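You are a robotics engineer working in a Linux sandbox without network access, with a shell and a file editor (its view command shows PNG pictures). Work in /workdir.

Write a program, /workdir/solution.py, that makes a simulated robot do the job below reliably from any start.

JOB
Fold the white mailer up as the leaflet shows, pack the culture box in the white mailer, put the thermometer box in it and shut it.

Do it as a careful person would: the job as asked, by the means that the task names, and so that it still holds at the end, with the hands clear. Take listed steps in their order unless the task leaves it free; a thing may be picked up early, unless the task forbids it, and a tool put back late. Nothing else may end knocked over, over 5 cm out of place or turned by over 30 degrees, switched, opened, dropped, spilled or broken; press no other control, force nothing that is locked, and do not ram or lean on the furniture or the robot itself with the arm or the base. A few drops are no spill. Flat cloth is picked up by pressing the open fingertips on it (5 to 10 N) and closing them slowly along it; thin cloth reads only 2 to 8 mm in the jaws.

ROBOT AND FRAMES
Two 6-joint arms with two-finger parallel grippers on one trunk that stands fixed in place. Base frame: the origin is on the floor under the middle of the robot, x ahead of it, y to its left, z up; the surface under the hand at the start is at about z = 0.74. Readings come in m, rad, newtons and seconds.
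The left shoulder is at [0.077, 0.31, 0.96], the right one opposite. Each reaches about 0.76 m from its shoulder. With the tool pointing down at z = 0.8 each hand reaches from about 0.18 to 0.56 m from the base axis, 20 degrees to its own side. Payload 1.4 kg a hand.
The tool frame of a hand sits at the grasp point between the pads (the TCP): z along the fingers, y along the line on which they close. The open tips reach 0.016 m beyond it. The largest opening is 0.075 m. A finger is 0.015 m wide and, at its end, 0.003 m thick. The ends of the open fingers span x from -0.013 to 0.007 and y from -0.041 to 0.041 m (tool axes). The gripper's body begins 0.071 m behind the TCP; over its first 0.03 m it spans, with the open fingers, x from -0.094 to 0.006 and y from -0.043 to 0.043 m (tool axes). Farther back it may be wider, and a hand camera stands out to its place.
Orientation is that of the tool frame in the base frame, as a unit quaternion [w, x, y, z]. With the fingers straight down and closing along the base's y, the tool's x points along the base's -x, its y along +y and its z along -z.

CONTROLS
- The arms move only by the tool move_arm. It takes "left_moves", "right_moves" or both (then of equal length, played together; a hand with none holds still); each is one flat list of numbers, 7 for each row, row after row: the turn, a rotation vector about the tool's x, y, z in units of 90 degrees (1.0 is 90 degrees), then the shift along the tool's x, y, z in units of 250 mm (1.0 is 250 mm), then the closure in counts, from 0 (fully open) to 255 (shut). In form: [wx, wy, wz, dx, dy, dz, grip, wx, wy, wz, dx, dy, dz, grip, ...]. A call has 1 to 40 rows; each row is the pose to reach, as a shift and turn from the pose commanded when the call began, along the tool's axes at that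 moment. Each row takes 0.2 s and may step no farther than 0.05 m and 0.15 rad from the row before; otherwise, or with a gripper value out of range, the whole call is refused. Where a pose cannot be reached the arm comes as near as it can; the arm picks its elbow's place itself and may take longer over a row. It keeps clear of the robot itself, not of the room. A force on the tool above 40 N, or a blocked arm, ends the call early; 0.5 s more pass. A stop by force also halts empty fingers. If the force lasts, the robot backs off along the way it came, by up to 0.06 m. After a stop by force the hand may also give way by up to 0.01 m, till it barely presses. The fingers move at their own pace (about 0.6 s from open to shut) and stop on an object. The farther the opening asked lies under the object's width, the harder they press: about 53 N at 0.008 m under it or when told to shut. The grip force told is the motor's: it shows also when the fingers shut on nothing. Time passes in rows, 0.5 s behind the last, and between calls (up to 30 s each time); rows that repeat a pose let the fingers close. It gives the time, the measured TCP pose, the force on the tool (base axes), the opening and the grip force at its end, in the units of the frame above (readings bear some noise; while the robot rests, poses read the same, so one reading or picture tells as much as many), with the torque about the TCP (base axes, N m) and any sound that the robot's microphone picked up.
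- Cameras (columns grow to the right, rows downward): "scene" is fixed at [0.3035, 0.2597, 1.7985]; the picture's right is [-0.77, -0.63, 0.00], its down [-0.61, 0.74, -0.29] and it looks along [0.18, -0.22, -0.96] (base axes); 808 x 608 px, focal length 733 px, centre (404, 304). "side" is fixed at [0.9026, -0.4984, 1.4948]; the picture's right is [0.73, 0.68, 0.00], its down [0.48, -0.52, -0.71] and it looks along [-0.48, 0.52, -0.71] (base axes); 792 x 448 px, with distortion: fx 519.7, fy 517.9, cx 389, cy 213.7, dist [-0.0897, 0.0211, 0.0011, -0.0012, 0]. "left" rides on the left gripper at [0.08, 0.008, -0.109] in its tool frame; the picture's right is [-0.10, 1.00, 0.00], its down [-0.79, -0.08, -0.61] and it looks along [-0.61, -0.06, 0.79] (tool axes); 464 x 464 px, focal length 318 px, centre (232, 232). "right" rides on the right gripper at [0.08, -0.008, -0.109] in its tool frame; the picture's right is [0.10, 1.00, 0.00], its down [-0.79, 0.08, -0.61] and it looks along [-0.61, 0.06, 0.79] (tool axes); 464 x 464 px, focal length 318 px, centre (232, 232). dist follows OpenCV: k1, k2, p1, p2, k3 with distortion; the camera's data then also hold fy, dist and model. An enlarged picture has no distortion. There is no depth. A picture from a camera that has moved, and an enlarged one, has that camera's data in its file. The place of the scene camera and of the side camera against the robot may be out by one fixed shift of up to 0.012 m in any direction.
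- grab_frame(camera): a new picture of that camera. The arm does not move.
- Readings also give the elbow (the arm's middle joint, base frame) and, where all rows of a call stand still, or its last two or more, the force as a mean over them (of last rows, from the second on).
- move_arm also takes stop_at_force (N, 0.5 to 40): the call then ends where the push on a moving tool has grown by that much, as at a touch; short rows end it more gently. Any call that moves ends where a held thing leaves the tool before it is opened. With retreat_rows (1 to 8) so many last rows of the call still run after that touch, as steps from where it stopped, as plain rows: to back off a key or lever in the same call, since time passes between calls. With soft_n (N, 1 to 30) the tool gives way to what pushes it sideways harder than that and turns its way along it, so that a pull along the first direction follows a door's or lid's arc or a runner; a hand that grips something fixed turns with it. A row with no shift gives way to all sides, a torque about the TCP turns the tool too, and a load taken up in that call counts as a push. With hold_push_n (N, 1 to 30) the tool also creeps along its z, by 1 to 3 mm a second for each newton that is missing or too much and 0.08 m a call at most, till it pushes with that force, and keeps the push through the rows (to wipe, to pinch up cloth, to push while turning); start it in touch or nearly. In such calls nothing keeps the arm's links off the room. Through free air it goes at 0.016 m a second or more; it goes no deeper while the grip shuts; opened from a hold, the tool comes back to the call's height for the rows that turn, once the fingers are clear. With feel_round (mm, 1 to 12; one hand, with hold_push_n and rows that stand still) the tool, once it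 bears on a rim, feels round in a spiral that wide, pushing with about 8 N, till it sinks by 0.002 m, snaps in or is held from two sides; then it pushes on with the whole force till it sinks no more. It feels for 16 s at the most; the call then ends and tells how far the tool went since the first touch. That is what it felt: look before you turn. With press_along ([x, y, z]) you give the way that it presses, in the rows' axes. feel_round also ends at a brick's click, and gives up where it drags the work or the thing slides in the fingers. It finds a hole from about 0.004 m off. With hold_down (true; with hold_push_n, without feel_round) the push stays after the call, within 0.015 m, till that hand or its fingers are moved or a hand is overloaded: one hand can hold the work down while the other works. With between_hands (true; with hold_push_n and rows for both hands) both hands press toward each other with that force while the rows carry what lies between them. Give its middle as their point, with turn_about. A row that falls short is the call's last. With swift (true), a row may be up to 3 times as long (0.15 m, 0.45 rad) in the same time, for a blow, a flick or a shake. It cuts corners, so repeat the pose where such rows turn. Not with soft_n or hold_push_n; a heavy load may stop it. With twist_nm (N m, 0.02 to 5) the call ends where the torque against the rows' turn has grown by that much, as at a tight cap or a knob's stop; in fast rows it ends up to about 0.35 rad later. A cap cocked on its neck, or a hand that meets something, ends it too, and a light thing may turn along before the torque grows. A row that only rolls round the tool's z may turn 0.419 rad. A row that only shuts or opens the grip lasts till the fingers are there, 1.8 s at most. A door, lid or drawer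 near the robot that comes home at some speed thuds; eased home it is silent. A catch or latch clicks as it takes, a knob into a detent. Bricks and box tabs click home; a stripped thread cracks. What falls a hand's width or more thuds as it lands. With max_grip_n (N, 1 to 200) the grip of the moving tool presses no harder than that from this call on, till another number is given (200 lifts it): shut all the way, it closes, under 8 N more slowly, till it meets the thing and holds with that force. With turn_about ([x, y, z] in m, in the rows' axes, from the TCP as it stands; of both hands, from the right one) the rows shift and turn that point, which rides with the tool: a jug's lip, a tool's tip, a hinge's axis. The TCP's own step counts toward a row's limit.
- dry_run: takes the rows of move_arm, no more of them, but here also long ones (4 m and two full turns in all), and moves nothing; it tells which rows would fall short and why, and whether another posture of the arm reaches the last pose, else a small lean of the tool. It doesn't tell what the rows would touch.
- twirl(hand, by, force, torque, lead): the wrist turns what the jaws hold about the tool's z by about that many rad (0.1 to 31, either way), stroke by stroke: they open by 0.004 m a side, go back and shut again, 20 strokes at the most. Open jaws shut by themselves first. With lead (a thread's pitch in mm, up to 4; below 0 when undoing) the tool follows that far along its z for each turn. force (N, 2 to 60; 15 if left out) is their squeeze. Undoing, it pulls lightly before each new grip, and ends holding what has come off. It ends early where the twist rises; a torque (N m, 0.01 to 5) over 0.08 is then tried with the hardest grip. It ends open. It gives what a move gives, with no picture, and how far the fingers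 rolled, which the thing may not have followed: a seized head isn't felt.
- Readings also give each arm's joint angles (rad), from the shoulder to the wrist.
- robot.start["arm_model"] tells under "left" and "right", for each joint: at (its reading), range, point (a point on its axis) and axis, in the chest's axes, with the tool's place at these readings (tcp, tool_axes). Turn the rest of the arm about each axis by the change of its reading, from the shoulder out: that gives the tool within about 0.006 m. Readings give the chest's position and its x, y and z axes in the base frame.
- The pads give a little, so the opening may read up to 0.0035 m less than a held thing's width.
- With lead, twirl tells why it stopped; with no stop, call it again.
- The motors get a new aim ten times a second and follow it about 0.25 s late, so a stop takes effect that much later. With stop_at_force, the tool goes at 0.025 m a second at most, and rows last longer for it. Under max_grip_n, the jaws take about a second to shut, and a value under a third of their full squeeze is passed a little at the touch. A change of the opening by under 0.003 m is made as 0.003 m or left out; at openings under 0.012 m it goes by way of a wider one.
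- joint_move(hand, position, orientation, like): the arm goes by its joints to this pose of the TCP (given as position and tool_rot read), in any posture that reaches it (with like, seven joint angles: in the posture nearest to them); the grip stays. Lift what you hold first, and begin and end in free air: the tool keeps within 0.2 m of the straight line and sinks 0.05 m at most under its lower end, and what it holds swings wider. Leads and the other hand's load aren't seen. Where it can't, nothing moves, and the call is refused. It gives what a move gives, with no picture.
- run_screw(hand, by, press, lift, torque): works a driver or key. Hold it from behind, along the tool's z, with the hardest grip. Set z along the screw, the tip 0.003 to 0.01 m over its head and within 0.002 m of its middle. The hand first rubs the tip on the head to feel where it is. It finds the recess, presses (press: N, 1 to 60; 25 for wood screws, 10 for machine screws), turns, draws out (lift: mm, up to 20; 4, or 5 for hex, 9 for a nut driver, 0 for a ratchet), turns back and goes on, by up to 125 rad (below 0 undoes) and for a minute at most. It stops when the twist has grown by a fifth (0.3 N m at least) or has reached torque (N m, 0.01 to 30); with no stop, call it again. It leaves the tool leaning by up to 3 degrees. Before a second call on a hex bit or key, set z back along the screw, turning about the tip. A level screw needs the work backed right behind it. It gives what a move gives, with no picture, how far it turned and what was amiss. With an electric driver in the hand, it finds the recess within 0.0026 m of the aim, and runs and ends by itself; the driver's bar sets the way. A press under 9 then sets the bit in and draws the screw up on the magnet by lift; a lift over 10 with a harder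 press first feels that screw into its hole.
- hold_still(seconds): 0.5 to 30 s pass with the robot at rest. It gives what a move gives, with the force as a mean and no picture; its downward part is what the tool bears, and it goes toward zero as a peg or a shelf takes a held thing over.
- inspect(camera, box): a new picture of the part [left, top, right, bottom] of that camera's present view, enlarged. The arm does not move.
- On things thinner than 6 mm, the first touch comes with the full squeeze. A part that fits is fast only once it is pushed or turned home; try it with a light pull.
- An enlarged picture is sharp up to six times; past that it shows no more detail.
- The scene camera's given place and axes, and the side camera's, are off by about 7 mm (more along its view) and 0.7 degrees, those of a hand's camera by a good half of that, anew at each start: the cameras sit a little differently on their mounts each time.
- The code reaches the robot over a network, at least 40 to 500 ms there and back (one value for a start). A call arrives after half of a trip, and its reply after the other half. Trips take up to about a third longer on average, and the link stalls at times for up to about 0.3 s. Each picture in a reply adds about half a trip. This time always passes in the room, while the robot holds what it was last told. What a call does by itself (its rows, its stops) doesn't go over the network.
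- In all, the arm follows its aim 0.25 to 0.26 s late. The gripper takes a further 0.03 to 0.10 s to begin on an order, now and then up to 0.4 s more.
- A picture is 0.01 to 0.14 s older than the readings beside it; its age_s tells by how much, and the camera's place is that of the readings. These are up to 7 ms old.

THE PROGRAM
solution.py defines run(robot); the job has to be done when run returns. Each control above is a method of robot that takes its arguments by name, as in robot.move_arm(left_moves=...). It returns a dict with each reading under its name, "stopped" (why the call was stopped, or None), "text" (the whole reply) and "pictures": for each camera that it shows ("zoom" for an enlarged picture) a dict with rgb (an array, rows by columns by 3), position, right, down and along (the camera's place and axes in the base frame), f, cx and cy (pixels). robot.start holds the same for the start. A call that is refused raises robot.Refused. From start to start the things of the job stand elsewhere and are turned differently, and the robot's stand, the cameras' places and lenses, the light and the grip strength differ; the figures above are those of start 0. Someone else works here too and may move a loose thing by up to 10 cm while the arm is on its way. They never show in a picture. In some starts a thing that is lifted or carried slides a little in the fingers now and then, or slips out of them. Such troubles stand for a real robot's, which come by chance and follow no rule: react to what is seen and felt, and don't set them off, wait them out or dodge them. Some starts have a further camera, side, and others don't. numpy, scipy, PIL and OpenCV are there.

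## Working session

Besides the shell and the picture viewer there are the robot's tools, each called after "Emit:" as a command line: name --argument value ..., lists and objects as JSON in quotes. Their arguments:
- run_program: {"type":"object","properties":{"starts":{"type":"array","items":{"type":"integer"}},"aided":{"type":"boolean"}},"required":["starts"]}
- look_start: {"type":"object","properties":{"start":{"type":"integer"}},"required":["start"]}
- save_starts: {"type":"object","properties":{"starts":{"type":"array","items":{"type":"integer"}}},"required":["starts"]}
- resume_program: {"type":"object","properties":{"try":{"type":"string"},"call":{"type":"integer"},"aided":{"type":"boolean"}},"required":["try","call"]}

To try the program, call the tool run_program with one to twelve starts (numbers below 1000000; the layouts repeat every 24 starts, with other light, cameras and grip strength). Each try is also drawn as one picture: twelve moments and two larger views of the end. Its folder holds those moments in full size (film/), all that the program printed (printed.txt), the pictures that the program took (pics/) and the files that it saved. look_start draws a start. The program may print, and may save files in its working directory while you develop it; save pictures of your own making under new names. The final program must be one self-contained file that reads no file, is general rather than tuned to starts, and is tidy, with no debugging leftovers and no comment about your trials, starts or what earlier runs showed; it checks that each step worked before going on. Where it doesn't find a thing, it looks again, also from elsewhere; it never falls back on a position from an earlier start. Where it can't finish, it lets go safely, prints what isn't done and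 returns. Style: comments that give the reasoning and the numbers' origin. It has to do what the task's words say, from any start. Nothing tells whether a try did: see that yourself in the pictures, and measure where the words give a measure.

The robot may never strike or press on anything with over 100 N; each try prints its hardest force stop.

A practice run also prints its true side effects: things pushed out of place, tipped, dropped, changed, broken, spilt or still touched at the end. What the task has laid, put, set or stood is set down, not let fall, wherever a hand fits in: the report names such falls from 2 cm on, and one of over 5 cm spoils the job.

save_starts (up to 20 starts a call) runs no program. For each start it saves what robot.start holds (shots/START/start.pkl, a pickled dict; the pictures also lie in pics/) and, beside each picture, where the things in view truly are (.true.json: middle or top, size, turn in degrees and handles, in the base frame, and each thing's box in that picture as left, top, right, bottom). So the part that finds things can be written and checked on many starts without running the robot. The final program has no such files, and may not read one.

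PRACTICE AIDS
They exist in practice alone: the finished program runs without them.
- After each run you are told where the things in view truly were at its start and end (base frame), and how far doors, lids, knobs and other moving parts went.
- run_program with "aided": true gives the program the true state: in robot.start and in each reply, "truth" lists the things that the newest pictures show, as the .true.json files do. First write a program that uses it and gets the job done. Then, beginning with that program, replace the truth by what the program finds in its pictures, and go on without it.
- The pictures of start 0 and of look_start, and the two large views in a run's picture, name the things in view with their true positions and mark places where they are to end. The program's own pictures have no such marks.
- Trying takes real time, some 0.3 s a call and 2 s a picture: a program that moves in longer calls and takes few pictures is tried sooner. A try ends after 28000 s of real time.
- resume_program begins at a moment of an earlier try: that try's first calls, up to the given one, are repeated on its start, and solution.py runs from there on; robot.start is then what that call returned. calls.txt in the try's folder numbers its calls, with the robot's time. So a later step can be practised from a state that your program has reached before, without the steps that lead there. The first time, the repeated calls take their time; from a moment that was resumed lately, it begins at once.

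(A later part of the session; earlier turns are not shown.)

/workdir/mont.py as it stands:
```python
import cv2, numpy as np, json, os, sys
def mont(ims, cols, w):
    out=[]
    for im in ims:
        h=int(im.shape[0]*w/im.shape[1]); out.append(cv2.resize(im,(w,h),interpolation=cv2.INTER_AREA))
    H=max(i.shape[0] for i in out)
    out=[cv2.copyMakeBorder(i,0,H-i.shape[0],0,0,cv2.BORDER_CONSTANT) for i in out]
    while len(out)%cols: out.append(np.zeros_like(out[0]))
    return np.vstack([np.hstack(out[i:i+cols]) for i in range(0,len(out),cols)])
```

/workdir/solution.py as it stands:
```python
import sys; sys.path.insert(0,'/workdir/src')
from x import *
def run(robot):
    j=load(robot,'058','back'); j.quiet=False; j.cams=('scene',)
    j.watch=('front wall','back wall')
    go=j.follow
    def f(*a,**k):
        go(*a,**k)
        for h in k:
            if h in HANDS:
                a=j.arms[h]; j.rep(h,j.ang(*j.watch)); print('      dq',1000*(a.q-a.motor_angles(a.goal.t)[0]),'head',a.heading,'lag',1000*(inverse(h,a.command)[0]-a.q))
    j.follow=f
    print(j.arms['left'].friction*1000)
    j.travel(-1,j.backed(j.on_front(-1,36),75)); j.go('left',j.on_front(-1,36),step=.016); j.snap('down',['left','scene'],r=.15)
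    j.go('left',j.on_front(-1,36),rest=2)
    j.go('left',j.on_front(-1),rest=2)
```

```bash
cd /workdir/src; cat e_survey.py f_moves.py
```

```text
from d_rig import *


def aimed(hand, point, pitch=0.0, lean=0.0, roll=0.0):
    """Tool pose with the fingertips at point: straight down and facing away from the
    shoulder, then pitched outwards, leant sideways and rolled (degrees, mirrored for the right)."""
    s = SIDE[hand]
    yaw = np.arctan2(point[1] - 0.3 * s, point[0] - 0.06)
    a, b, c = np.radians([pitch, lean, roll])
    r = turn(EZ, yaw) @ turn(EY, -a) @ turn(EX, s * b) @ turn(EZ, s * c) @ R_DOWN
    return pose(r, np.asarray(point, float) - TIP_Z * r[:, 2])


def lowest(t, opening=0.075):
    return min(apply(t, p)[:, 2].min() for p in hand_parts(opening))


def parked(hand):
    return Aim(aimed(hand, [0.2, 0.55 * SIDE[hand], 0.95]), OPEN)


class Survey(Rig):
    """Finds the blank and uses it as the target on which arms and cameras are calibrated."""

    # (pitch, lean, roll) in degrees and height of the tips: spread over the postures of the job
    VIEWS = [(0, 0, 0, 0.22), (-10, 20, 60, 0.12), (25, 35, 100, 0.08), (45, 0, 50, 0.07), (10, -35, 20, 0.07),
             (35, -30, -40, 0.08), (0, -10, -100, 0.07), (30, 25, -80, 0.08), (-10, 30, -20, 0.06), (15, 0, 10, 0.05)]

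    def __init__(self, robot):
        super().__init__(robot)
        self.scene = Picture(robot.start["pictures"]["scene"])
        self.base = None
        self.angles = dict.fromkeys(CREASES, 0.0)

    def scene_picture(self, pts=None, margin=15):
        """A picture of the scene camera, enlarged round these points."""
        if pts is None:
            pic = Picture(self.robot.grab_frame(camera="scene")["pictures"]["scene"])
        else:
            uv = self.scene.project(pts)
            h, w = self.scene.hidden.shape
            low = np.clip(uv.min(0) - margin, 0, [w - 40, h - 40])
            high = np.clip(uv.max(0) + margin, low + 40, [w, h])
            pic = Picture(self.robot.inspect(camera="scene", box=[int(v) for v in (*low, *high)])["pictures"]["zoom"])
        pic.pose = self.scene.pose
        for hand in HANDS:
            pic.hide(self.body(hand), int(0.006 * pic.f))
        return pic

    def park(self, *hands):
        self.follow(**{hand: self.swing(hand, parked(hand)) for hand in hands})

    def view_of_blank(self, hand, pitch, lean, roll, height):
        """The reachable pose of this posture whose picture would fix the camera best."""
        arm, best = self.arms[hand], (-np.inf, None)
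        for x in np.arange(0.24, 0.5, 0.04):
            for y in np.arange(-0.15, 0.26, 0.05):
                t = aimed(hand, [x, y * SIDE[hand], TABLE + height], pitch, lean, roll)
                if arm.motor_angles(t)[1] < 0.12 or apply(t, hand_parts(0)[-1])[:, 0].min() < 0.16:
                    continue
                t[2, 3] += max(0.0, TABLE + 0.05 - lowest(t))
                p = apply(inv(t @ arm.mount) @ self.base, RIM)
                uv = p[:, :2] / p[:, 2:]
                seen = (p[:, 2] > 0) & (np.abs(uv).max(1) < 0.68) & (uv[:, 1] < 0.6 * np.abs(uv[:, 0]) - 0.1)
                if seen.sum() > 30:
                    score = np.log(np.sum(1 / p[seen, 2] ** 2)) + np.linalg.slogdet(np.cov(uv[seen].T))[1]
                    best = max(best, (score, t), key=lambda c: c[0])
        return best[1]

    def measure_camera(self, pic):
        """Place a hand camera on the blank; a poor fit is begun again from other headings."""
        told = pic.pose
        seeds = sorted(((a, b) for a in range(-2, 3) for b in range(-2, 3)), key=lambda s: np.hypot(*s))
        for a, b in seeds:
            pic.pose = told @ twist([0.09 * a, 0.09 * b, 0, 0, 0, 0])
            information, share = place_camera(pic, self.base)
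            if share > 0.85:
                return information
        return None

    def calibrate(self, hand):
        arm = self.arms[hand]
        told, views, shots = arm.mount, [], []
        for k, posture in enumerate(self.VIEWS):
            t = self.view_of_blank(hand, *posture)
            if t is None:
                continue
            path = self.swing(hand, Aim(t, OPEN * (1 - k % 2)))
            self.follow(4, **{hand: [aim.shifted(EZ * max(0.0, TABLE + 0.05 - lowest(aim.t))) for aim in path]})
            self.learn_friction(hand)
            pic = self.hand_picture(hand)
            shots.append((pic, arm.opening))
            information = self.measure_camera(pic)
            if information is not None:
                views.append((arm.q, arm.heading, pic.pose, information))
                if len(views) in (1, 3):
                    arm.calibrate(told, fit_mount(shots, told), views)
                    arm.goal = Aim(arm.true_pose(), arm.goal.gap)
        fingers = fit_mount(shots, told)
        misfit = arm.calibrate(told, fingers, views)
        arm.goal = Aim(arm.true_pose(), arm.goal.gap)
        print(hand, len(views), 'views', round(misfit, 2), arm.friction*1000,arm.droop*1000)
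        self.park(hand)
        return views

    def survey(self):
        for hand in HANDS:
            self.take_over(hand)
        self.park(*HANDS)
        pic = self.scene_picture()
        self.base = place_blank(pic, find_blank(pic)[0])[0]
        pic = self.scene_picture(apply(self.base, RIM))
        self.base, share = place_blank(pic, self.base)
        place_camera(pic, self.base, (4, 3, 3))
        self.scene.pose = pic.pose
        for hand in HANDS:
            self.calibrate(hand)
from e_survey import *


# ------------------------------------------------------ moves at the mailer
# Places are given in mm in the mailer's frame and for its right half (x > 0), which
# the right hand serves; with side = -1 they are mirrored for the left hand.
HAND_AT = {1: "right", -1: "left"}
PRESS = (0, 0, -20)


def attitude(side, lean, bearing, roll):
    """Tool axes in the mailer's frame, from degrees. The hand leans towards its own side
    (bearing 0) or the front (90); its camera faces the front (roll 0) or the middle (90)."""
    lean, bearing, roll = np.radians([lean, bearing, roll])
    axis = [np.sin(bearing), side * np.cos(bearing), 0]
    return turn(axis, lean) @ turn(EZ, -side * roll) @ frame(-EZ, -EY)


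def of(panel, side):
    """The name of a panel on one side."""
    return panel if panel in PANELS else (panel, side)


class Mover(Survey):
    def pictures(self):
        """The mailer as the scene camera and both hands see it."""
        corners = [apply(t, np.c_[PANELS[name][3], 0 * PANELS[name][3][:, 0]])
                   for name, t in panel_poses(self.base, self.angles).items()]
        pics = [self.scene_picture(np.concatenate(corners), 25)]
        for hand, other in (HANDS, HANDS[::-1]):
            pics.append(self.hand_picture(hand))
            pics[-1].hide(self.body(other), 6)
        return pics

    def look(self, *searches):
        """Measure the mailer anew. Each search is (crease, least, most degrees) for a crease
        that has been worked on; the rest is followed up from where it was."""
        shape = fit_shape(self.pictures(), self.base, self.angles, (20, 12, 6, 3, 3))
        for search in searches:
            shape = shape.searched(*search)
        self.base, self.angles = shape.base, shape.angles
        return shape

    def at(self, side, point, posture, gap=0, finger=0, push=(0, 0, 0)):
        """An aim with a fingertip at point. finger 0 is the middle between the tips, 1 the
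        finger that is nearer the mailer's middle at roll 0, and -1 the other."""
        mirror = np.array([side, 1, 1])
        r = attitude(side, *posture) if np.ndim(posture) == 1 else posture
        y = side * finger * 0.522 * gap / 1000
        tip = mirror * np.asarray(point, float) / 1000
        return Aim(self.base @ pose(r, tip - r @ [0, y, TIP_Z]), gap / 1000, self.base[:3, :3] @ (mirror * push), y)

    def tip_at(self, hand):
        """Where the fingertip that a hand works with is, in the mailer's frame (m)."""
        arm = self.arms[hand]
        return apply(inv(self.base) @ arm.true_pose(), [0, arm.goal.y, TIP_Z])

    def arc(self, side, panel, creases, keys, finger=0):
        """Aims that keep a fingertip behind a panel while creases fold.

        Each key is (angle, place, posture, opening, push), with place and push as they would be
        in the flat blank; a push of one number is square to the panel.
        """
        keys = np.array([np.hstack([*key[1:4], key[4] * (1 if np.ndim(key[4]) else EZ), key[0]]) for key in keys], float)
        mirror, aims = np.array([side, 1, 1]), []
        for a, b in zip(keys, keys[1:]):
            n = int(np.abs(b - a)[10:].sum() / 8) + 1
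            for k in (a + (b - a) * i / n for i in range(bool(aims), n + 1)):
                angles = {**self.angles, **{of(crease, side): np.radians(v) for crease, v in zip(creases, k[10:])}}
                t = panel_poses(np.eye(4), angles)[of(panel, side)]
                aims.append(self.at(side, 1000 * mirror * apply(t, mirror * k[:3] / 1000), k[3:6], k[6], finger,
                                    mirror * (t[:3, :3] @ (mirror * k[7:10]))))
                aims[-1].angles, aims[-1].axes = angles, self.base[:3, :3] @ t[:3, :3]
        return aims

    def sweep(self, side, aims, most=6, backer=None):
        """Push along an arc. The arm gives 5 mm for each newton, so after every few aims the
        push is corrected, by most newtons at most, for what the fingertip lags behind; while
        it lags by over 5 mm, the arc waits for it. A backer is a hand that holds the work and
        has to push back as hard. Returns the last lag (m)."""
        hand, extra = HAND_AT[side], np.zeros(3)
        arm = self.arms[hand]
        for k in list(range(0, len(aims), 2)) + [len(aims) - 1]:
            part = aims[k:k + 2]
            axes = part[-1].axes
            for _ in range(3):
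                paths = {hand: through(arm.goal, [aim.pushing(aim.push + aim.axes @ extra) for aim in part])}
                if backer:
                    paths[backer] = [self.arms[backer].goal.pushing(-aim.push * [0.8, 0.8, 0]) for aim in paths[hand]]
                self.follow(**paths)
                self.trace(hand, axes)
                spent = np.linalg.norm(extra) > 0.95 * most
                extra += 0.6 * axes.T @ arm.shortfall()
                extra *= min(1, most / (np.linalg.norm(extra) + 1e-9))
                lag = axes[:, 2] @ (arm.goal.tip() - apply(self.base, self.tip_at(hand)))
                if lag < 0.005 or spent:
                    break
                part = part[-1:]
        return lag

    def ready(self, side):
        """Where a hand waits: beside the mailer, clear of all its flaps."""
        return self.at(side, (240, -45, 170), (45, 10, -10), 75)

    def travel(self, side, *aims):
        """Through free air by way of these aims."""
        hand, path = HAND_AT[side], []
        for aim in aims:
            path += self.swing(hand, aim, path[-1] if path else None)
        self.follow(0, **{hand: path})

    def backed(self, aim, by):
        """An aim drawn back along its fingers."""
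        return aim.shifted(-by / 1000 * aim.t[:3, 2])

    def hold(self, side, point, posture, height=80, gap=0):
        """Press a flat panel to the table."""
        aim = self.at(side, point, posture, gap)
        self.travel(side, self.aside(side, self.backed(aim, height)), self.backed(aim, height))
        self.go(HAND_AT[side], self.backed(aim, 12), step=0.02, rest=0)
        self.go(HAND_AT[side], aim, aim.pushing(PRESS), step=0.007)
        # A call is stopped at 40 N; short of that, the harder the better.
        push = 20 + np.clip(32 - self.reply[HAND_AT[side] + "_force"][2], -8, 15)
        self.go(HAND_AT[side], aim.pushing(-push * EZ))

    def leave(self, side, height=80):
        """Draw a hand back along its fingers and take it aside."""
        hand = HAND_AT[side]
        aim = self.arms[hand].goal.pushing(0)
        self.go(hand, aim, self.backed(aim, height), step=0.02, rest=0)
        self.travel(side, self.aside(side, self.arms[hand].goal), self.ready(side))

    def aside(self, side, aim):
        """An aim moved up and out of the mailer, where the hand can turn without meeting the lid."""
        x, y, z = 1000 * apply(inv(self.base), aim.tip())
        aim = aim.shifted(self.base[:3, :3] @ [side * max(0, 150 - side * x), 0, max(0, 110 - z)] / 1000)
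        while self.margin(side, aim) < min(0.08, self.margin(side, self.ready(side)) - 0.01):
            aim = aim.towards(self.ready(side), 0.15)
        return aim

    def margin(self, side, aim):
        return self.arms[HAND_AT[side]].motor_angles(aim.t)[1]

    def crack(self, side, point, outward, span, lean, roll, to=40):
        """Break a crease of the flat blank with one hand.

        Nothing fits under flat board. So one fingertip presses at point, just inside the
        crease, and the other closes on the flap's edge. The hand then rolls about the first
        tip, and the second pad lifts the edge by friction.
        """
        hand = HAND_AT[side]
        outward = np.array([side * outward[0], outward[1], 0])
        upright = attitude(side, lean, 90 * abs(outward[0]), roll)
        finger = -side * np.sign(upright[:, 1] @ outward)

        def pinch(degrees, gap, squeeze=0, push=(0, 0, -22)):
            rolled = turn(np.cross(outward, EZ), np.radians(degrees)) @ upright
            aim = self.at(side, (*point, 3), rolled, gap, finger, push)
            aim.gap -= squeeze / 1000
            return aim

        # Rolled by -3.5 degrees, the outer tip is down on the table, 3 mm under the inner one.
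        start = pinch(-3.5, 75).pushing(0)
        self.travel(side, start.shifted(0.07 * EZ))
        self.go(hand, start.shifted(0.01 * EZ), step=0.02, rest=2)
        self.go(hand, start, pinch(-3.5, 75, push=(0, 0, -8)), step=0.005)
        # The edge takes about 2.5 N to lift and the inner tip slips at 11 N (friction is 0.5).
        self.grip_limit = 9
        gap = span / 1.044 - 1.5
        self.go(hand, pinch(-3.5, gap, push=(0, 0, -8)), rest=3)
        self.go(hand, pinch(-3.5, gap), pinch(-3.5, gap, 12), rest=2)
        gap = 1000 * self.arms[hand].opening
        # The edge comes 3 mm nearer to the inner tip as it rises.
        self.go(hand, pinch(-3.5, gap, 12), pinch(3, gap, 12), step=0.002, rest=0)
        self.go(hand, pinch(to, gap - 3, 12), step=0.008)
        self.rep(hand, "rolled "+self.ang(*self.watch))
        self.grip_limit = 200
        self.go(hand, pinch(to, 75), pinch(to, 75).pushing(0), pinch(to / 2, 75).shifted(0.04 * EZ),
                start.shifted(0.08 * EZ), step=0.016, rest=0)
```

```bash
cd /workdir/src; cat g_fold.py h_lid.py
```

```text
from f_moves import *


class Folder(Mover):
    def expect(self, crease, side, degrees):
        self.angles[of(crease, side)] = np.radians(degrees)

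    def on_front(self, side, gap=0):
        """Fingers astride the front wall: low, or higher up once the wrist would meet the folded tuck."""
        x, z, lean = (58, 46, 43) if self.angles["tuck"] > 0.5 else (48, 22, 33)
        return self.at(side, (x, -61.5 - gap / 15, z), (lean, 0, -90), gap)

    def hold_front(self, side):
        hand = HAND_AT[side]
        self.travel(side, self.backed(self.on_front(side, 36), 75))
        self.go(hand, self.on_front(side, 36), step=0.016)
        self.go(hand, self.on_front(side), rest=2)
        self.go(hand, self.on_front(side).pushing(PRESS))
        self.rep(hand, "holding")
        self.expect("front", side, 90)

    def leave_front(self, side):
        self.go(HAND_AT[side], self.arms[HAND_AT[side]].goal.pushing(0), self.on_front(side, 24))
        self.leave(side, 75)

    def raise_front(self):
        self.crack(1, (70, -51), (0, -1), 73.7, 18, -90, 42)
        self.expect("front", 1, 20)
        self.travel(1, self.ready(1))
        self.look(("front", 0, 45))
        self.hold(-1, (35, 30, 3), (35, -5, 0))
        rest = np.degrees(self.angles["front"])
        low, high = (26, 40, -90), (24, 35, -90)
        keys = [(rest, (55, -135, -17), low, 75, 0), (rest + 2, (55, -115, -11), low, 75, (0, 2, 0.5)),
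                (35, (55, -107, -14), low, 75, (0, 2, 2)), (55, (55, -106, -7), low, 75, (0, 1, 3.5)),
                (75, (55, -112, -1), low, 75, 4.5), (100, (55, -113, -2), high, 75, 5), (130, (55, -113, -2), high, 75, 5),
                (145, (55, -113, -1), high, 75, 9), (162, (55, -114, -1), high, 75, 20)]
        aims = self.arc(1, "front", ["front"], keys, 1)
        self.travel(1, aims[0].shifted(0.05 * EZ))
        self.go("right", aims[0])
        self.sweep(1, aims)
        self.peek("front over")
        keys = [keys[-1], (140, (55, -113, -1), high, 75, 3), (90, (55, -113, -4), high, 75, 0),
                (75, (55, -150, -8), high, 75, 0)]
        self.go("right", *self.arc(1, "front", ["front"], keys, 1), step=0.02, rest=0)
        self.expect("front", 1, 86)
        self.leave(1, 20)
        self.leave(-1)
        self.look(("front", 0, 110), (("front ear", 1), -60, 20), (("front ear", -1), -60, 20))

    def raise_back(self):
        self.look()
        self.crack(1, (79, 197), (1, 0), 67.5, 39, 0, 38)
        self.expect("wing", 1, 20)
        self.travel(1, self.ready(1))
        self.look((("wing", 1), 0, 45))
        self.hold(-1, (40, -18, 3), (20, 0, -90))
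        keys = [(0, (172, 196, 5), (57, 15, 0), 0, 0), (2, (132, 196, 0), (57, 15, 0), 0, 0), (13, (118, 192, -12), (66, 15, 0), 0, 1),
                (35, (90, 185, -14), (76, 15, 15), 0, 1.2), (55, (82, 170, -9), (78, 3, 35), 0, 1.6),
                (70, (80, 160, -6), (72, -7, 55), 0, 2), (82, (76, 156, -5), (69, -10, 58), 0, 2.2)]
        aims = self.arc(1, "back", ["back"], keys)
        self.travel(1, aims[0].shifted(0.06 * EZ))
        self.go("right", aims[0])
        self.sweep(1, aims, 3)
        slack = (36, (88, 183, -14), (76, 13, 18), 0, 0)
        self.go("right", *self.arc(1, "back", ["back"], keys[:3:-1] + [slack]), step=0.02)
        self.expect("back", 1, 45)
        self.go("left", self.arms["left"].goal.pushing((0, 0, 0)), self.at(-1, (85, -18, 60), (20, 0, -90)), step=0.02, rest=0)
        self.hold(-1, (196, -10, 3), (25, 20, 60), 50)
        keys = [slack] + keys[4:] + [(110, (72, 146, -5), (52, -28, 60), 0, 2.8), (135, (70, 118, -3), (36, -30, 60), 0, 4.5),
                                     (145, (70, 114, -3), (32, -30, 60), 0, 9), (162, (70, 114, -2), (28, -30, 60), 0, 20)]
        self.sweep(1, self.arc(1, "back", ["back"], keys), 3)
        self.peek("back over")
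        keys = [keys[-1], keys[-3][:4] + (2,), keys[-4][:4] + (1,), (95, (76, 150, -6), (62, -15, 60), 0, 0), (86, (110, 150, -10), (60, -3, 50), 0, 0),
                (82, (180, 150, -14), (50, 15, 30), 0, 0)]
        self.go("right", *self.arc(1, "back", ["back"], keys), step=0.02, rest=0)
        self.expect("back", 1, 82)
        self.leave(1, 30)
        self.leave(-1)
        self.look(("back", 0, 110), ("lid", -20, 40), (("back ear", 1), -60, 20), (("back ear", -1), -60, 20))

    def fold_ear(self, side, ear):
        way = 1 if ear == "back ear" else -1
        rest = np.degrees(self.angles[ear, side])
        postures = {-1: [(25, 45, -80), (38, 22, -84), (45, 14, -86), (46, 8, -86), (45, 2, -88), (41, -5, -94)],
                    1: [(58, 0, -4), (60, -2, -8), (60, 8, -10), (60, 29, -7), (43, 62, -32), (51, 65, -30)]}[way]
        keys = [(a, (x, 84 * way, -6), posture, 0, push) for a, x, posture, push in zip(
            (min(rest, 0) - 11, 10, 50, 90, 130, 161), (152, 146, 145, 145, 145, 145), postures, (0, 0.8, 1.3, 1.6, 1.7, 2))]
        aims = self.arc(side, ear, [ear], keys)
        self.travel(side, self.backed(aims[0], 35).shifted(0.025 * EZ))
        self.go(HAND_AT[side], aims[0])
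        self.sweep(side, aims, 2)
        self.rep(HAND_AT[side], self.ang(*self.watch))
        back = [keys[-1], keys[-2][:4] + (0.7,), keys[-3][:4] + (0,), (60,) + keys[2][1:4] + (0,)]
        self.go(HAND_AT[side], *self.arc(side, ear, [ear], back), step=0.02, rest=0)
        self.expect(ear, side, 85)
        self.leave(side, 50)

    def fold_ears(self, side):
        self.hold_front(-side)
        for ear in ("front ear", "back ear"):
            self.fold_ear(side, ear)
        self.leave_front(-side)
        self.look((("front ear", side), -30, 110), (("back ear", side), -30, 110))

    def right_wall(self, side, wall):
        rest = np.degrees(self.angles[wall])
        if wall == "back":
            place = (130, 188, -6)
            keys = [(rest - 7, place, (70, 15, 10), 0, 0), (rest, place, (69, 10, 10), 0, 0.2), (95, place, (66, 0, 10), 0, 0.8)]
        else:
            place, posture = (86, -104, -6), (36, 25, -90)
            keys = [(rest - 14, place, posture, 0, 0), (rest, place, posture, 0, 0.5), (95, place, posture, 0, 2.5)]
        aims = self.arc(side, "wing" if wall == "back" else wall, [wall], keys)
        start = self.backed(aims[0], 50)
        self.travel(side, start)
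        self.go(HAND_AT[side], aims[0])
        self.sweep(side, aims, 1.5)
        self.go(HAND_AT[side], aims[1].pushing(0), start, step=0.016, rest=0)
        self.expect(wall, side, 85)
        self.travel(side, self.aside(side, start), self.ready(side))

    def fold_side(self, side):
        hand = HAND_AT[side]
        self.crack(side, (167, -5), (1, 0), 68, 24, 0, 33)
        self.expect("inner", side, 13)
        self.travel(side, self.ready(side))
        self.look((("inner", side), 0, 40))
        self.hold_front(-side)
        low, creases = (54, 16, 0), ["outer", "top", "inner"]
        entry = self.at(side, (255, -15, 7), low)
        self.travel(side, entry.shifted(0.06 * EZ))
        self.go(hand, entry, self.at(side, (226, -15, 6), low), step=0.008)
        near, far = (192, -18, -1), (215, -18, -1)
        keys = [((0, 0, 14), (219, -16, -6), low, 0, 0.3), ((15, 10, 30), (215, -18, -1), (52, 19, 0), 0, 1),
                ((50, 8, 26), (205, -18, -1), (47, 23, 0), 0, 1.2), ((86, 8, 25), near, (42, 28, 0), 0, 2),
                ((90, 18, 32), near, (40, 30, 0), 20, (1, 0, 4.5)), ((90, 45, 33), near, (36, 37, 0), 48, (1, 0, 4.5)),
                ((88, 88, 33), near, (29, 52, 0), 48, (0.5, 0, 4)), ((88, 92, 38), far, (28, 62, 0), 56, 2.2)]
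        self.sweep(side, self.arc(side, "inner", creases, keys, 1), 2)
        self.clicks = 0
        self.grip_limit = 25
        keys = [keys[-1], ((89, 92, 55), far, (27, 74, 0), 39, 1), ((89, 92, 70), far, (26, 90, 0), 24, 0)]
        self.go(hand, *self.arc(side, "inner", creases, keys, 1), step=0.008)
        shut = self.at(side, (100, -18, 25), (26, 90, 0))
        self.grip_limit = 200
        self.go(hand, shut.pushing(3 * EZ), rest=4)
        self.rep(hand, self.ang(*self.watch))
        self.grip_limit = 10
        self.go(hand, shut, rest=3)
        for depth in (0.003, 0.007, 0.011):
            if self.clicks < 2:
                self.go(hand, shut.shifted(-depth * EZ).pushing(-13 * EZ), step=0.008)
                self.rep(hand, self.ang(*self.watch))
        self.go(hand, shut.shifted(-0.005 * EZ), rest=0)
        self.grip_limit = 200
        self.go(hand, Aim(shut.t, 0.03), rest=1)
        self.expect("outer", side, 90)
        self.expect("top", side, 80)
        self.expect("inner", side, 99)
        self.go(hand, self.arms[hand].goal.shifted(0.06 * EZ), step=0.02, rest=0)
        if self.clicks < 2:
            aim = self.at(side, (98, -8, 67), (12, 30, -90))
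            self.travel(side, self.backed(aim, 25))
            self.go(hand, self.backed(aim, 6), aim)
            for force in (7, 15, 25):
                if self.clicks < 2:
                    self.go(hand, aim.pushing(-force * EZ))
            self.go(hand, aim, self.backed(aim, 30), rest=0)
        self.travel(side, self.aside(side, self.arms[hand].goal), self.ready(side))
        self.leave_front(-side)
        self.look((("outer", side), 0, 100))
from g_fold import *


class Closer(Folder):
    def pinch_wing(self, side):
        """Fold a wing flat against the lid, and keep it there."""
        hand, posture = HAND_AT[side], (70, 0, -90)
        rest = np.degrees(self.angles["wing", side])
        keys = [(rest - 22, (130, 164, -3), posture, 75, 0), (rest, (129, 164, -3), posture, 75, 1.5),
                (60, (127, 164, -2), posture, 75, 3.5), (100, (126, 164, -1), posture, 60, 4),
                (125, (123, 164, 0), posture, 34, 2), (150, (120, 164, 0), posture, 21, 0)]
        aims = self.arc(side, "wing", ["wing"], [keys[0]] + [key for key in keys[1:] if key[0] >= rest], 1)
        self.travel(side, self.backed(aims[0], 50))
        self.go(hand, aims[0])
        self.sweep(side, aims, 2)
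        self.rep(hand, self.ang(*self.watch))
        self.expect("wing", side, 172)
        self.go(hand, self.at(side, (66, 58, 104), posture), rest=3)
        self.rep(hand, self.ang(*self.watch))

    def leave_wing(self, side):
        posture = (70, 0, -90)
        keys = [(172, (120, 164, 0), posture, 9, 0), (125, (123, 164, 0), posture, 40, 0), (95, (126, 164, -2), posture, 56, 0),
                (70, (126, 164, -12), posture, 62, 0)]
        self.go(HAND_AT[side], *self.arc(side, "wing", ["wing"], keys, 1), step=0.016, rest=0)
        self.expect("wing", side, 90)
        self.leave(side, 40)

    def fold_tuck(self):
        posture = (73, 0, -90)
        around = self.at(-1, (77, 56, 101), posture, 44)
        self.travel(-1, self.backed(around, 90))
        self.go("left", around, step=0.016)
        self.go("left", self.at(-1, (77, 61.5, 101), posture), rest=3)
        # The light mailer has gone along to where the fingers met.
        self.base = self.base @ pose(None, (self.tip_at("left")[1] - FRONT_Y) * EY)
        self.rep("left", "pinch")
        rest = np.degrees(self.angles["tuck"])
        place, posture = (-12, 291, -4), (42, 0, -90)
        keys = [(rest - 22, place, (55, 6, -90), 0, 0), (rest, place, (55, 6, -90), 0, 1), (18, place, (54, 14, -90), 0, 5),
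                (30, place, (52, 14, -90), 12, 5), (55, place, (46, 0, -90), 48, 5), (90, (-12, 288, -2), posture, 58, 5),
                (122, (-12, 284, -1), posture, 50, 5)]
        aims = self.arc(1, "tuck", ["tuck"], [keys[0]] + [key for key in keys[1:] if key[0] >= rest], 1)
        self.travel(1, aims[0].shifted(self.base[:3, :3] @ (0.14, 0, 0.01)))
        self.go("right", aims[0], step=0.02, rest=0)
        self.sweep(1, aims, 4, "left")
        self.rep("right", self.ang(*self.watch))
        keys = [keys[-1], keys[-2][:4] + (1.5,), (55, (-12, 288, -8), (46, 0, -90), 50, 0)]
        self.follow(0, right=through(self.arms["right"].goal, self.arc(1, "tuck", ["tuck"], keys, 1), 0.016),
                    left=[self.arms["left"].goal.pushing(0)])
        self.expect("tuck", 1, 66)
        self.leave(1, 20)
        self.go("left", around, rest=1)
        self.leave(-1, 90)
        self.look(("tuck", 0, 120))

    def fold_wing(self, side):
        self.hold_front(-side)
        self.pinch_wing(side)
        self.leave_wing(side)
        self.leave_front(-side)
        self.look((("wing", side), 0, 120))

    def over_corner(self, lid, along, tuck=None, down=0, bend=0, push=0, lift=0, tilt=0):
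        """The right hand's rear fingertip on the lid, along mm from its hinge, and the front one
        on the tuck, down mm from its crease; without tuck, the fingers are open. push and bend
        are the two tips' forces, square to the board."""
        angles = {**self.angles, "lid": np.radians(lid), **({"tuck": np.radians(tuck)} if tuck else {})}
        poses = panel_poses(np.eye(4), angles)
        rear = 1000 * apply(poses["lid"], np.array([-5, 124.5 + along, -lift]) / 1000)
        span = turn(EX, np.radians(tilt)) @ (-78.3 * EY)
        if tuck:
            span = 1000 * apply(poses["tuck"], np.array([-5, 244.1 + down, 0]) / 1000) - rear
        posture = turn(EX, np.arctan2(-span[2], -span[1])) @ attitude(1, 27, 0, -90)
        force = push * poses["lid"][:3, 2] + bend * poses["tuck"][:3, 2]
        aim = self.at(1, rear, posture, np.linalg.norm(span) / 1.044, -1, force)
        aim.angles, aim.axes = angles, self.base[:3, :3] @ poses["lid"][:3, :3]
        return aim

    def shut_lid(self):
        brace = self.at(-1, (101, -3, 67), (29, 0, 35))
        self.travel(-1, self.backed(brace, 50))
        self.go("left", self.backed(brace, 8), rest=3)
        self.go("left", brace, brace.pushing(self.base[:3, :3] @ (3.5, 0, -24)), step=0.008)
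        self.rep("left", "brace")
        rest = np.degrees(self.angles["tuck"])
        start = self.over_corner(0, 96, lift=10)
        self.travel(1, self.backed(start, 70))
        self.go("right", start)
        self.sweep(1, [self.over_corner(lid, 96, push=min(2.2, 0.12 * lid), tilt=min(0, 20 - lid) * 0.7) for lid in range(0, 41, 8)], 1.5)
        self.grip_limit = 14
        self.sweep(1, [self.over_corner(*key) for key in [
            (40, 94, rest - 12, 38, 0, 1.5), (40, 92, rest, 38, 0.5, 1), (40, 90, 82, 38, 2, 0.2), (41, 88, 95, 38, 3.2, 0.4),
            (42, 86, 106, 38, 4.2, 1), (46, 86, 114, 37, 5, 1.8), (53, 86, 114, 37, 5, 2.2), (59, 86, 114, 36, 5, 2.4),
            (64, 86, 113, 35, 5, 2.4), (69, 87, 110, 33, 4.8, 2.4)]], 3)
        self.peek("tuck in")
        self.grip_limit = 200
        self.expect("tuck", 1, 96)
        self.sweep(1, [self.over_corner(70, 90, 90, 22, 0, 2.5)] + [self.over_corner(lid, along, push=push) for lid, along, push in [
            (72, 94, 3), (78, 98, 3.5), (84, 100, 4), (90, 102, 5)]], 4)
        for force in (10,):
            self.go("right", self.over_corner(90, 102, push=force))
            self.rep("right", self.ang(*self.watch))
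        self.go("right", self.over_corner(90, 102), self.over_corner(90, 102, lift=25), step=0.006)
        self.rep("right", self.ang(*self.watch))
        self.expect("lid", 1, 90)
        self.expect("tuck", 1, 90)
        self.leave(1, 40)
        self.leave(-1, 40)
        self.look(("lid", 30, 92))
```

```bash
cd /workdir/src; cat x.py dev.py; cat ../runs/058_start36/solution.py; cat ../sn.py
```

```text
"""experiment helpers (M frame in mm)"""
from h_lid import *
import dev, clear, sys, pickle
def short(k): return k if isinstance(k,str) else {'front ear':'fe','back ear':'be'}.get(k[0],k[0][0])+'RL'[k[1]<0]
D=np.radians
NAME={'front':'front wall','back':'back wall','lid':'lid','tuck':'tuck flap'}
for s_,w_ in ((1,'right'),(-1,'left')):
    NAME.update({('outer',s_):w_+' outer wall',('top',s_):w_+' wall top',('inner',s_):w_+' inner wall',('front ear',s_):w_+' front ear',('back ear',s_):w_+' back ear',('wing',s_):w_+' lid wing'})
class Dev:
    cams=('scene',); quiet=False; fake=False; clicks=0; carrying=False; jolted=False
    def where(j,h,y=None): a=j.arms[h]; return apply(inv(j.base)@a.true_pose(),[0,a.goal.y if y is None else y,TIP_Z])*1000
    def rep(j,h,label,y=None): j.fake or j.quiet or print(label,h[0],j.where(h,y),'miss',j.where(h,y)-apply(inv(j.base),j.arms[h].goal.tip())*1000,'F',j.base[:3,:3].T@np.array(j.reply[h+'_force']),'w',round(j.reply[h+'_gripper_width']*1000,1),j.reply[h+'_grip_force'])
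    def snap(j,label,cams=('side',),**k): dev.snap(j,label,cams=cams,**k)
    def refind(j):
        pic=j.scene_picture(apply(j.base,RIM),40); j.base,s=place_blank(pic,j.base,(40,30,20,12,6,3,3)); print('base',j.base[:2,3]*1000,np.degrees(np.arctan2(j.base[1,0],j.base[0,0])).round(1),round(s,2))
    watch=(); verbose=False
    def trace(j,h,axes):
        if j.fake or not j.watch or not j.verbose: return
        a=j.arms[h]; print('   ',j.ang(*j.watch),'push',axes.T@a.goal.push,'miss',1000*axes.T@(apply(a.true_pose(),[0,a.goal.y,TIP_Z])-a.goal.tip()),'F',-axes.T@j.reply[h+'_force'])
    def true_angles(j):
        T=dev.truth(j); return {k:D(T[n]['now']) for k,n in NAME.items() if n in T and 'now' in T[n]}
    def pictures(j): j._pics=super().pictures(); return j._pics
    def look(j,*searches,label=None):
        label=label or sys._getframe(1).f_code.co_name+str(sys._getframe(1).f_lineno)
        if j.fake: return j.flush(label)
        b0,A0=j.base,dict(j.angles); pics=j.pictures(); T={}
        for r in j.robot.recent[-3:]: T.update({t['name'].replace('white mailer','').strip():t for t in r.get('truth') or []})
        TA={k:D(T[n]['now']) for k,n in NAME.items() if n in T and 'now' in T[n]}
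        j.pictures=lambda:pics; shape=super().look(*searches); del j.pictures
        j.robot.npic+=1; pickle.dump((label,[dev.pack(p) for p in pics],b0,A0,searches,TA),open(f'look_{j.robot.npic:03d}.pkl','wb'))
        ims=[cv2.resize(p.rgb[...,::-1],(int(464*p.rgb.shape[1]/p.rgb.shape[0]),464),interpolation=cv2.INTER_AREA) for p in pics]; im=np.hstack(ims); cv2.putText(im,label,(8,30),0,1,(0,255,255),2); cv2.imwrite(f'look_{j.robot.npic:03d}.jpg',im)
        d=inv(b0)@j.base
        print(label,f'| {shape.share():.2f} moved {d[0,3]*1000:.0f},{d[1,3]*1000:.0f},{np.degrees(d[1,0]):.1f}',' '.join(short(k)+f'={np.degrees(v):.0f}'+(f'({np.degrees(TA[k]):.0f}!)' if abs(TA.get(k,v)-v)>D(3) else '') for k,v in j.angles.items() if abs(v)>D(3) or abs(TA.get(k,0))>D(3)))
        if j.use_truth: j.angles.update(TA)
        return shape
    use_truth=True; near={}; tips=False
    def flush(j,label=''):
        print('--',label,'; '.join(f'{k[0]}={v[0]*1000:.0f}({v[1]} {v[2]} {v[3]})' for k,v in j.near.items() if j.tips or not k[1])); j.near.clear()
    def peek(j,label=''):
        if j.fake: return j.flush(label)
        j.snap(label,j.cams,r=.22)
        for h in HANDS:
            if 0<np.linalg.norm(j.arms[h].goal.push)<15: j.rep(h,'    ')
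    def ang(j,*names):
        if j.fake: return ''
        T=dev.truth(j); m=T.get('')
        return ' '.join(f"{''.join(w[0] for w in n.split())}={T[n]['now'] if n in T else '?'}" for n in names)+(f" @{m['centre'][0]},{m['centre'][1]},{m['yaw']:.0f}" if m else '')
    def follow(j,rest=1,**paths):
        n=max(len(p) for p in paths.values()); worst=(9,); near={}; reach=(9,)
        for k in list(range(0,n,1 if j.fake else 3))+[n-1]:
            a={h:(paths[h][min(k,len(paths[h])-1)] if h in paths else j.arms[h].goal) for h in HANDS}
            worst=min(worst,clear.hands(j.arms['left'],a['left'].t,a['left'].gap,j.arms['right'],a['right'].t,a['right'].gap)+(k,))
            for h in paths:
                worst=min(worst,clear.trunk(j.arms[h],a[h].t,a[h].gap)+(k,)); reach=min(reach,(j.arms[h].motor_angles(a[h].t)[1],h,k))
            if j.fake:
                A=next((x.angles for x in a.values() if hasattr(x,'angles')),j.angles)
                for h in HANDS:
                    if h in paths or A is not j.angles:
                        for name,(d,part) in [*clear.mailer(a[h].t,a[h].gap,j.base,A,True).items(),*[(n,(d,l.upper())) for n,(d,l) in clear.links(j.arms[h],a[h].t,j.base,A).items()]]:
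                            key=h[0]+':'+clear.nm(name)+'*'*part.isupper()
                            if d<near.get(key,(.005,))[0]: near[key]=(d,part,k,' '.join(f'{short(c)}{np.degrees(a):.0f}' for c,a in A.items() if abs(a-j.angles.get(c,0))>.01))
        who=j.robot.n+1 if not j.fake else __import__('sys')._getframe(2).f_code.co_name+str(__import__('sys')._getframe(2).f_lineno)
        if worst[0]<0.005: print('!! clearance',round(worst[0]*1000),worst[1:],'of',n,'call',who)
        if reach[0]<(.15 if j.fake else 0.05): print('!! reach',round(reach[0],2),reach[1:],'of',n,'call',who)
        if not j.fake:
            was=j.jolted; j.jolted=False; lag=lambda:{h:np.round(1000*(j.arms[h].command[:3,3]-j.read_pose(h)[:3,3])) for h in HANDS if h not in paths}; l0=lag(); f0={h:j.reply[h+'_force'] for h in l0}
            try: return super().follow(rest,**paths)
            finally:
                if j.jolted and l0: print('   other hand lag',l0,'->',lag(),'force',f0,'->',{h:j.reply[h+'_force'] for h in l0})
                j.jolted|=was
        for k,v in near.items():
            key=(k,'tip' in v[1])
            if v[0]<j.near.get(key,(9,))[0]: j.near[key]=(v[0],v[1],who,v[3])
        j.rows+=n+rest+3
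        for h,p in paths.items():
            arm=j.arms[h]; arm.goal=p[-1].towards(p[-1],0); arm.q=arm.motor_angles(arm.goal.t)[0]; arm.opening=max(arm.goal.gap,abs(arm.goal.y)/.522)
            j.reply[h+'_grip_force']=10 if .001<arm.goal.gap<.066 else 0
_through=through
def through_dev(start,aims,step=0.012):
    path=[]; last=start
    for b in aims:
        seg=_through(last,[b],step); A=getattr(last,'angles',None) or getattr(b,'angles',None); last=b
        if hasattr(b,'angles'):
            for i,x in enumerate(seg): x.angles={k:A.get(k,0)+(v-A.get(k,0))*(i+1)/len(seg) for k,v in b.angles.items()}
        path+=seg
    return path
for m_ in ('d_rig','f_moves','g_fold','h_lid'): sys.modules[m_].through=through_dev
class X(Dev,Closer): pass
def load(robot,run,name,cls=X):
    j=dev.load(cls,robot,run,name); j.start_no=dev.start_no(); return j
def offline(run,name,cls=X):
    import pickle,glob
    n,d=pickle.load(open(glob.glob(f'/workdir/runs/{run}*/ck_{name}.pkl')[0],'rb')); j=cls.__new__(cls); j.__dict__.update(d); return j
def fake(x=.39,y=0,yaw=-90,**A):
    from plan import ang
    j=offline('022','survey'); j.fake=True; j.rows=0; j.reply={**{h+'_grip_force':0 for h in HANDS},**{h+'_force':[0,0,25] for h in HANDS}}; j.base=pose(turn(EZ,D(yaw)),[x,y,TABLE]); j.angles={**dict.fromkeys(CREASES,0.),**ang(**A)}
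    for s,h in HAND_AT.items():
        a=j.arms[h]; a.errors=Arm.MEAN.copy(); a.errors[18:]=0; a.goal=j.ready(s); a.q=a.motor_angles(a.goal.t)[0]
    return j
"""Development harness: counts calls, checkpoints, truth logging, labelled snapshots."""
import pickle, os, glob, re, numpy as np, cv2
np.set_printoptions(precision=1,suppress=True,linewidth=200)
class Proxy:
    def __init__(s,robot,n=0): s._r=robot; s.n=n; s.start=robot.start; s.Refused=robot.Refused; s.last=robot.start; s.npic=0; s.recent=[]
    def __getattr__(s,k):
        f=getattr(s._r,k)
        def call(**a):
            s.n+=1; r=f(**a); s.last=r; s.recent=s.recent[-3:]+[r]
            if r.get('stopped'): print('call',s.n,'STOPPED',r['stopped'])
            extra=[l for l in r['text'].split('\n') if not re.match(r'(t:|stops so far|stopped in|(left|right) joints allow|(left|right)_[a-z_ ]+:|chest|taken|[\d.]+ times)',l)]
            if extra: print('call',s.n,'TEXT',extra)
            return r
        return call
def save(job,name):
    r=job.robot; d={k:v for k,v in job.__dict__.items() if k not in('robot','reply')}
    pickle.dump((r.n,d),open(f'ck_{name}.pkl','wb')); print('checkpoint',name,'call',r.n,'t',job.reply['t'])
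def load(cls,robot,run,name):
    n,d=pickle.load(open(glob.glob(f'/workdir/runs/{run}*start{start_no()}/ck_{name}.pkl')[0],'rb'))
    job=cls.__new__(cls); job.__dict__.update(d); job.robot=Proxy(robot,n); job.reply=robot.start
    return job
def truth(job):
    return {t['name'].replace('white mailer','').strip():t for t in job.robot.last.get('truth',[]) or []}
def angles(job,label=''):
    T=truth(job); m=T.get('')
    print(label,'|',(m['centre'],m['yaw'],m['tilt']) if m else None,' '.join(f"{''.join(w[0] for w in n.split())+('k' if n=='tuck flap' else '')}={t['now']:.0f}" for n,t in sorted(T.items()) if 'now' in t and abs(t['now'])>0.6))
def snap(job,label,centre=None,r=0.2,cams=('side',)):
    from c_see import Picture, apply, box_corners
    c=job.base[:3,3]+[0,0,0.04] if centre is None else np.array(centre)
    for cam in cams:
        if cam in('left','right'): im=job.robot.grab_frame(camera=cam)['pictures'][cam]['rgb']
        else:
            if cam=='side': d=pickle.load(open(f"/workdir/shots/{job.start_no}/start.pkl",'rb'))['pictures']['side']; p=Picture(d)
            else: p=job.scene
            u=p.project(c); k=r*p.f/np.linalg.norm(p.pose[:3,3]-c); h,w=p.hidden.shape
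            b=[max(0,u[0]-k),max(0,u[1]-k*h/w),min(w,u[0]+k),min(h,u[1]+k*h/w)]
            im=job.robot.inspect(camera=cam,box=[int(v) for v in b])['pictures']['zoom']['rgb']
        im=im[...,::-1].copy(); cv2.putText(im,label,(8,30),0,1,(0,255,255),2)
        job.robot.npic+=1; cv2.imwrite(f'snap_{job.robot.npic:03d}.jpg',im)
    angles(job,label)
def start_no(): return int(re.search(r'start(\d+)',os.getcwd()).group(1))
def pack(p):
    import copy; q=copy.copy(p); q.rgb=cv2.imencode('.png',p.rgb)[1]; q.hidden=cv2.imencode('.png',p.hidden)[1]; q.blue=None; return q
def unpack(q):
    q.rgb=cv2.imdecode(q.rgb,-1); q.hidden=cv2.imdecode(q.hidden,-1); q.blue=cv2.GaussianBlur(q.rgb[...,2].astype(np.float32),(0,0),.7); return q
import sys; sys.path.insert(0,'/workdir/src')
from x import *
import time
def run(robot):
    t0=time.time()
    j=X(dev.Proxy(robot)); j.start_no=dev.start_no(); j.use_truth=False; j.quiet=True; j.survey(); dev.save(j,'survey')
    j.raise_front(); dev.save(j,'front'); j.raise_back(); dev.save(j,'back')
    j.fold_ears(1); j.fold_ears(-1); dev.save(j,'ears')
    if np.degrees(j.angles['back'])<82:
        j.hold_front(1); j.right_wall(-1,'back'); j.leave_front(1); j.look(('back',40,100)); dev.save(j,'walls')
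    j.fold_side(1); print('clicks',j.clicks); dev.save(j,'side1')
    j.fold_side(-1); print('clicks',j.clicks); dev.save(j,'sides')
    j.fold_tuck(); j.fold_wing(1); j.fold_wing(-1); dev.save(j,'flaps')
    j.shut_lid(); print('real',time.time()-t0,time.process_time())
import sys,glob,cv2,os
from mont import mont
run=sorted(glob.glob('/workdir/runs/*'))[-1] if len(sys.argv)<2 or sys.argv[1]=='-' else glob.glob(f'/workdir/runs/{sys.argv[1]}*')[0]
fs=sorted(glob.glob(run+'/'+os.environ.get('K','snap')+'_*.jpg'))
if len(sys.argv)>2 and sys.argv[2]!=':': fs=eval('fs['+sys.argv[2]+']') if ':' in sys.argv[2] else [fs[int(i)] for i in sys.argv[2].split(',')]
cols=int(sys.argv[3]) if len(sys.argv)>3 else (4 if len(fs)>9 else 3 if len(fs)>4 else 2)
if os.path.exists('/workdir/v/a.png'): os.remove('/workdir/v/a.png')
print(run,len(fs))
if fs: cv2.imwrite('/workdir/v/a.png',mont([cv2.imread(f) for f in fs],cols,1600//cols))
```

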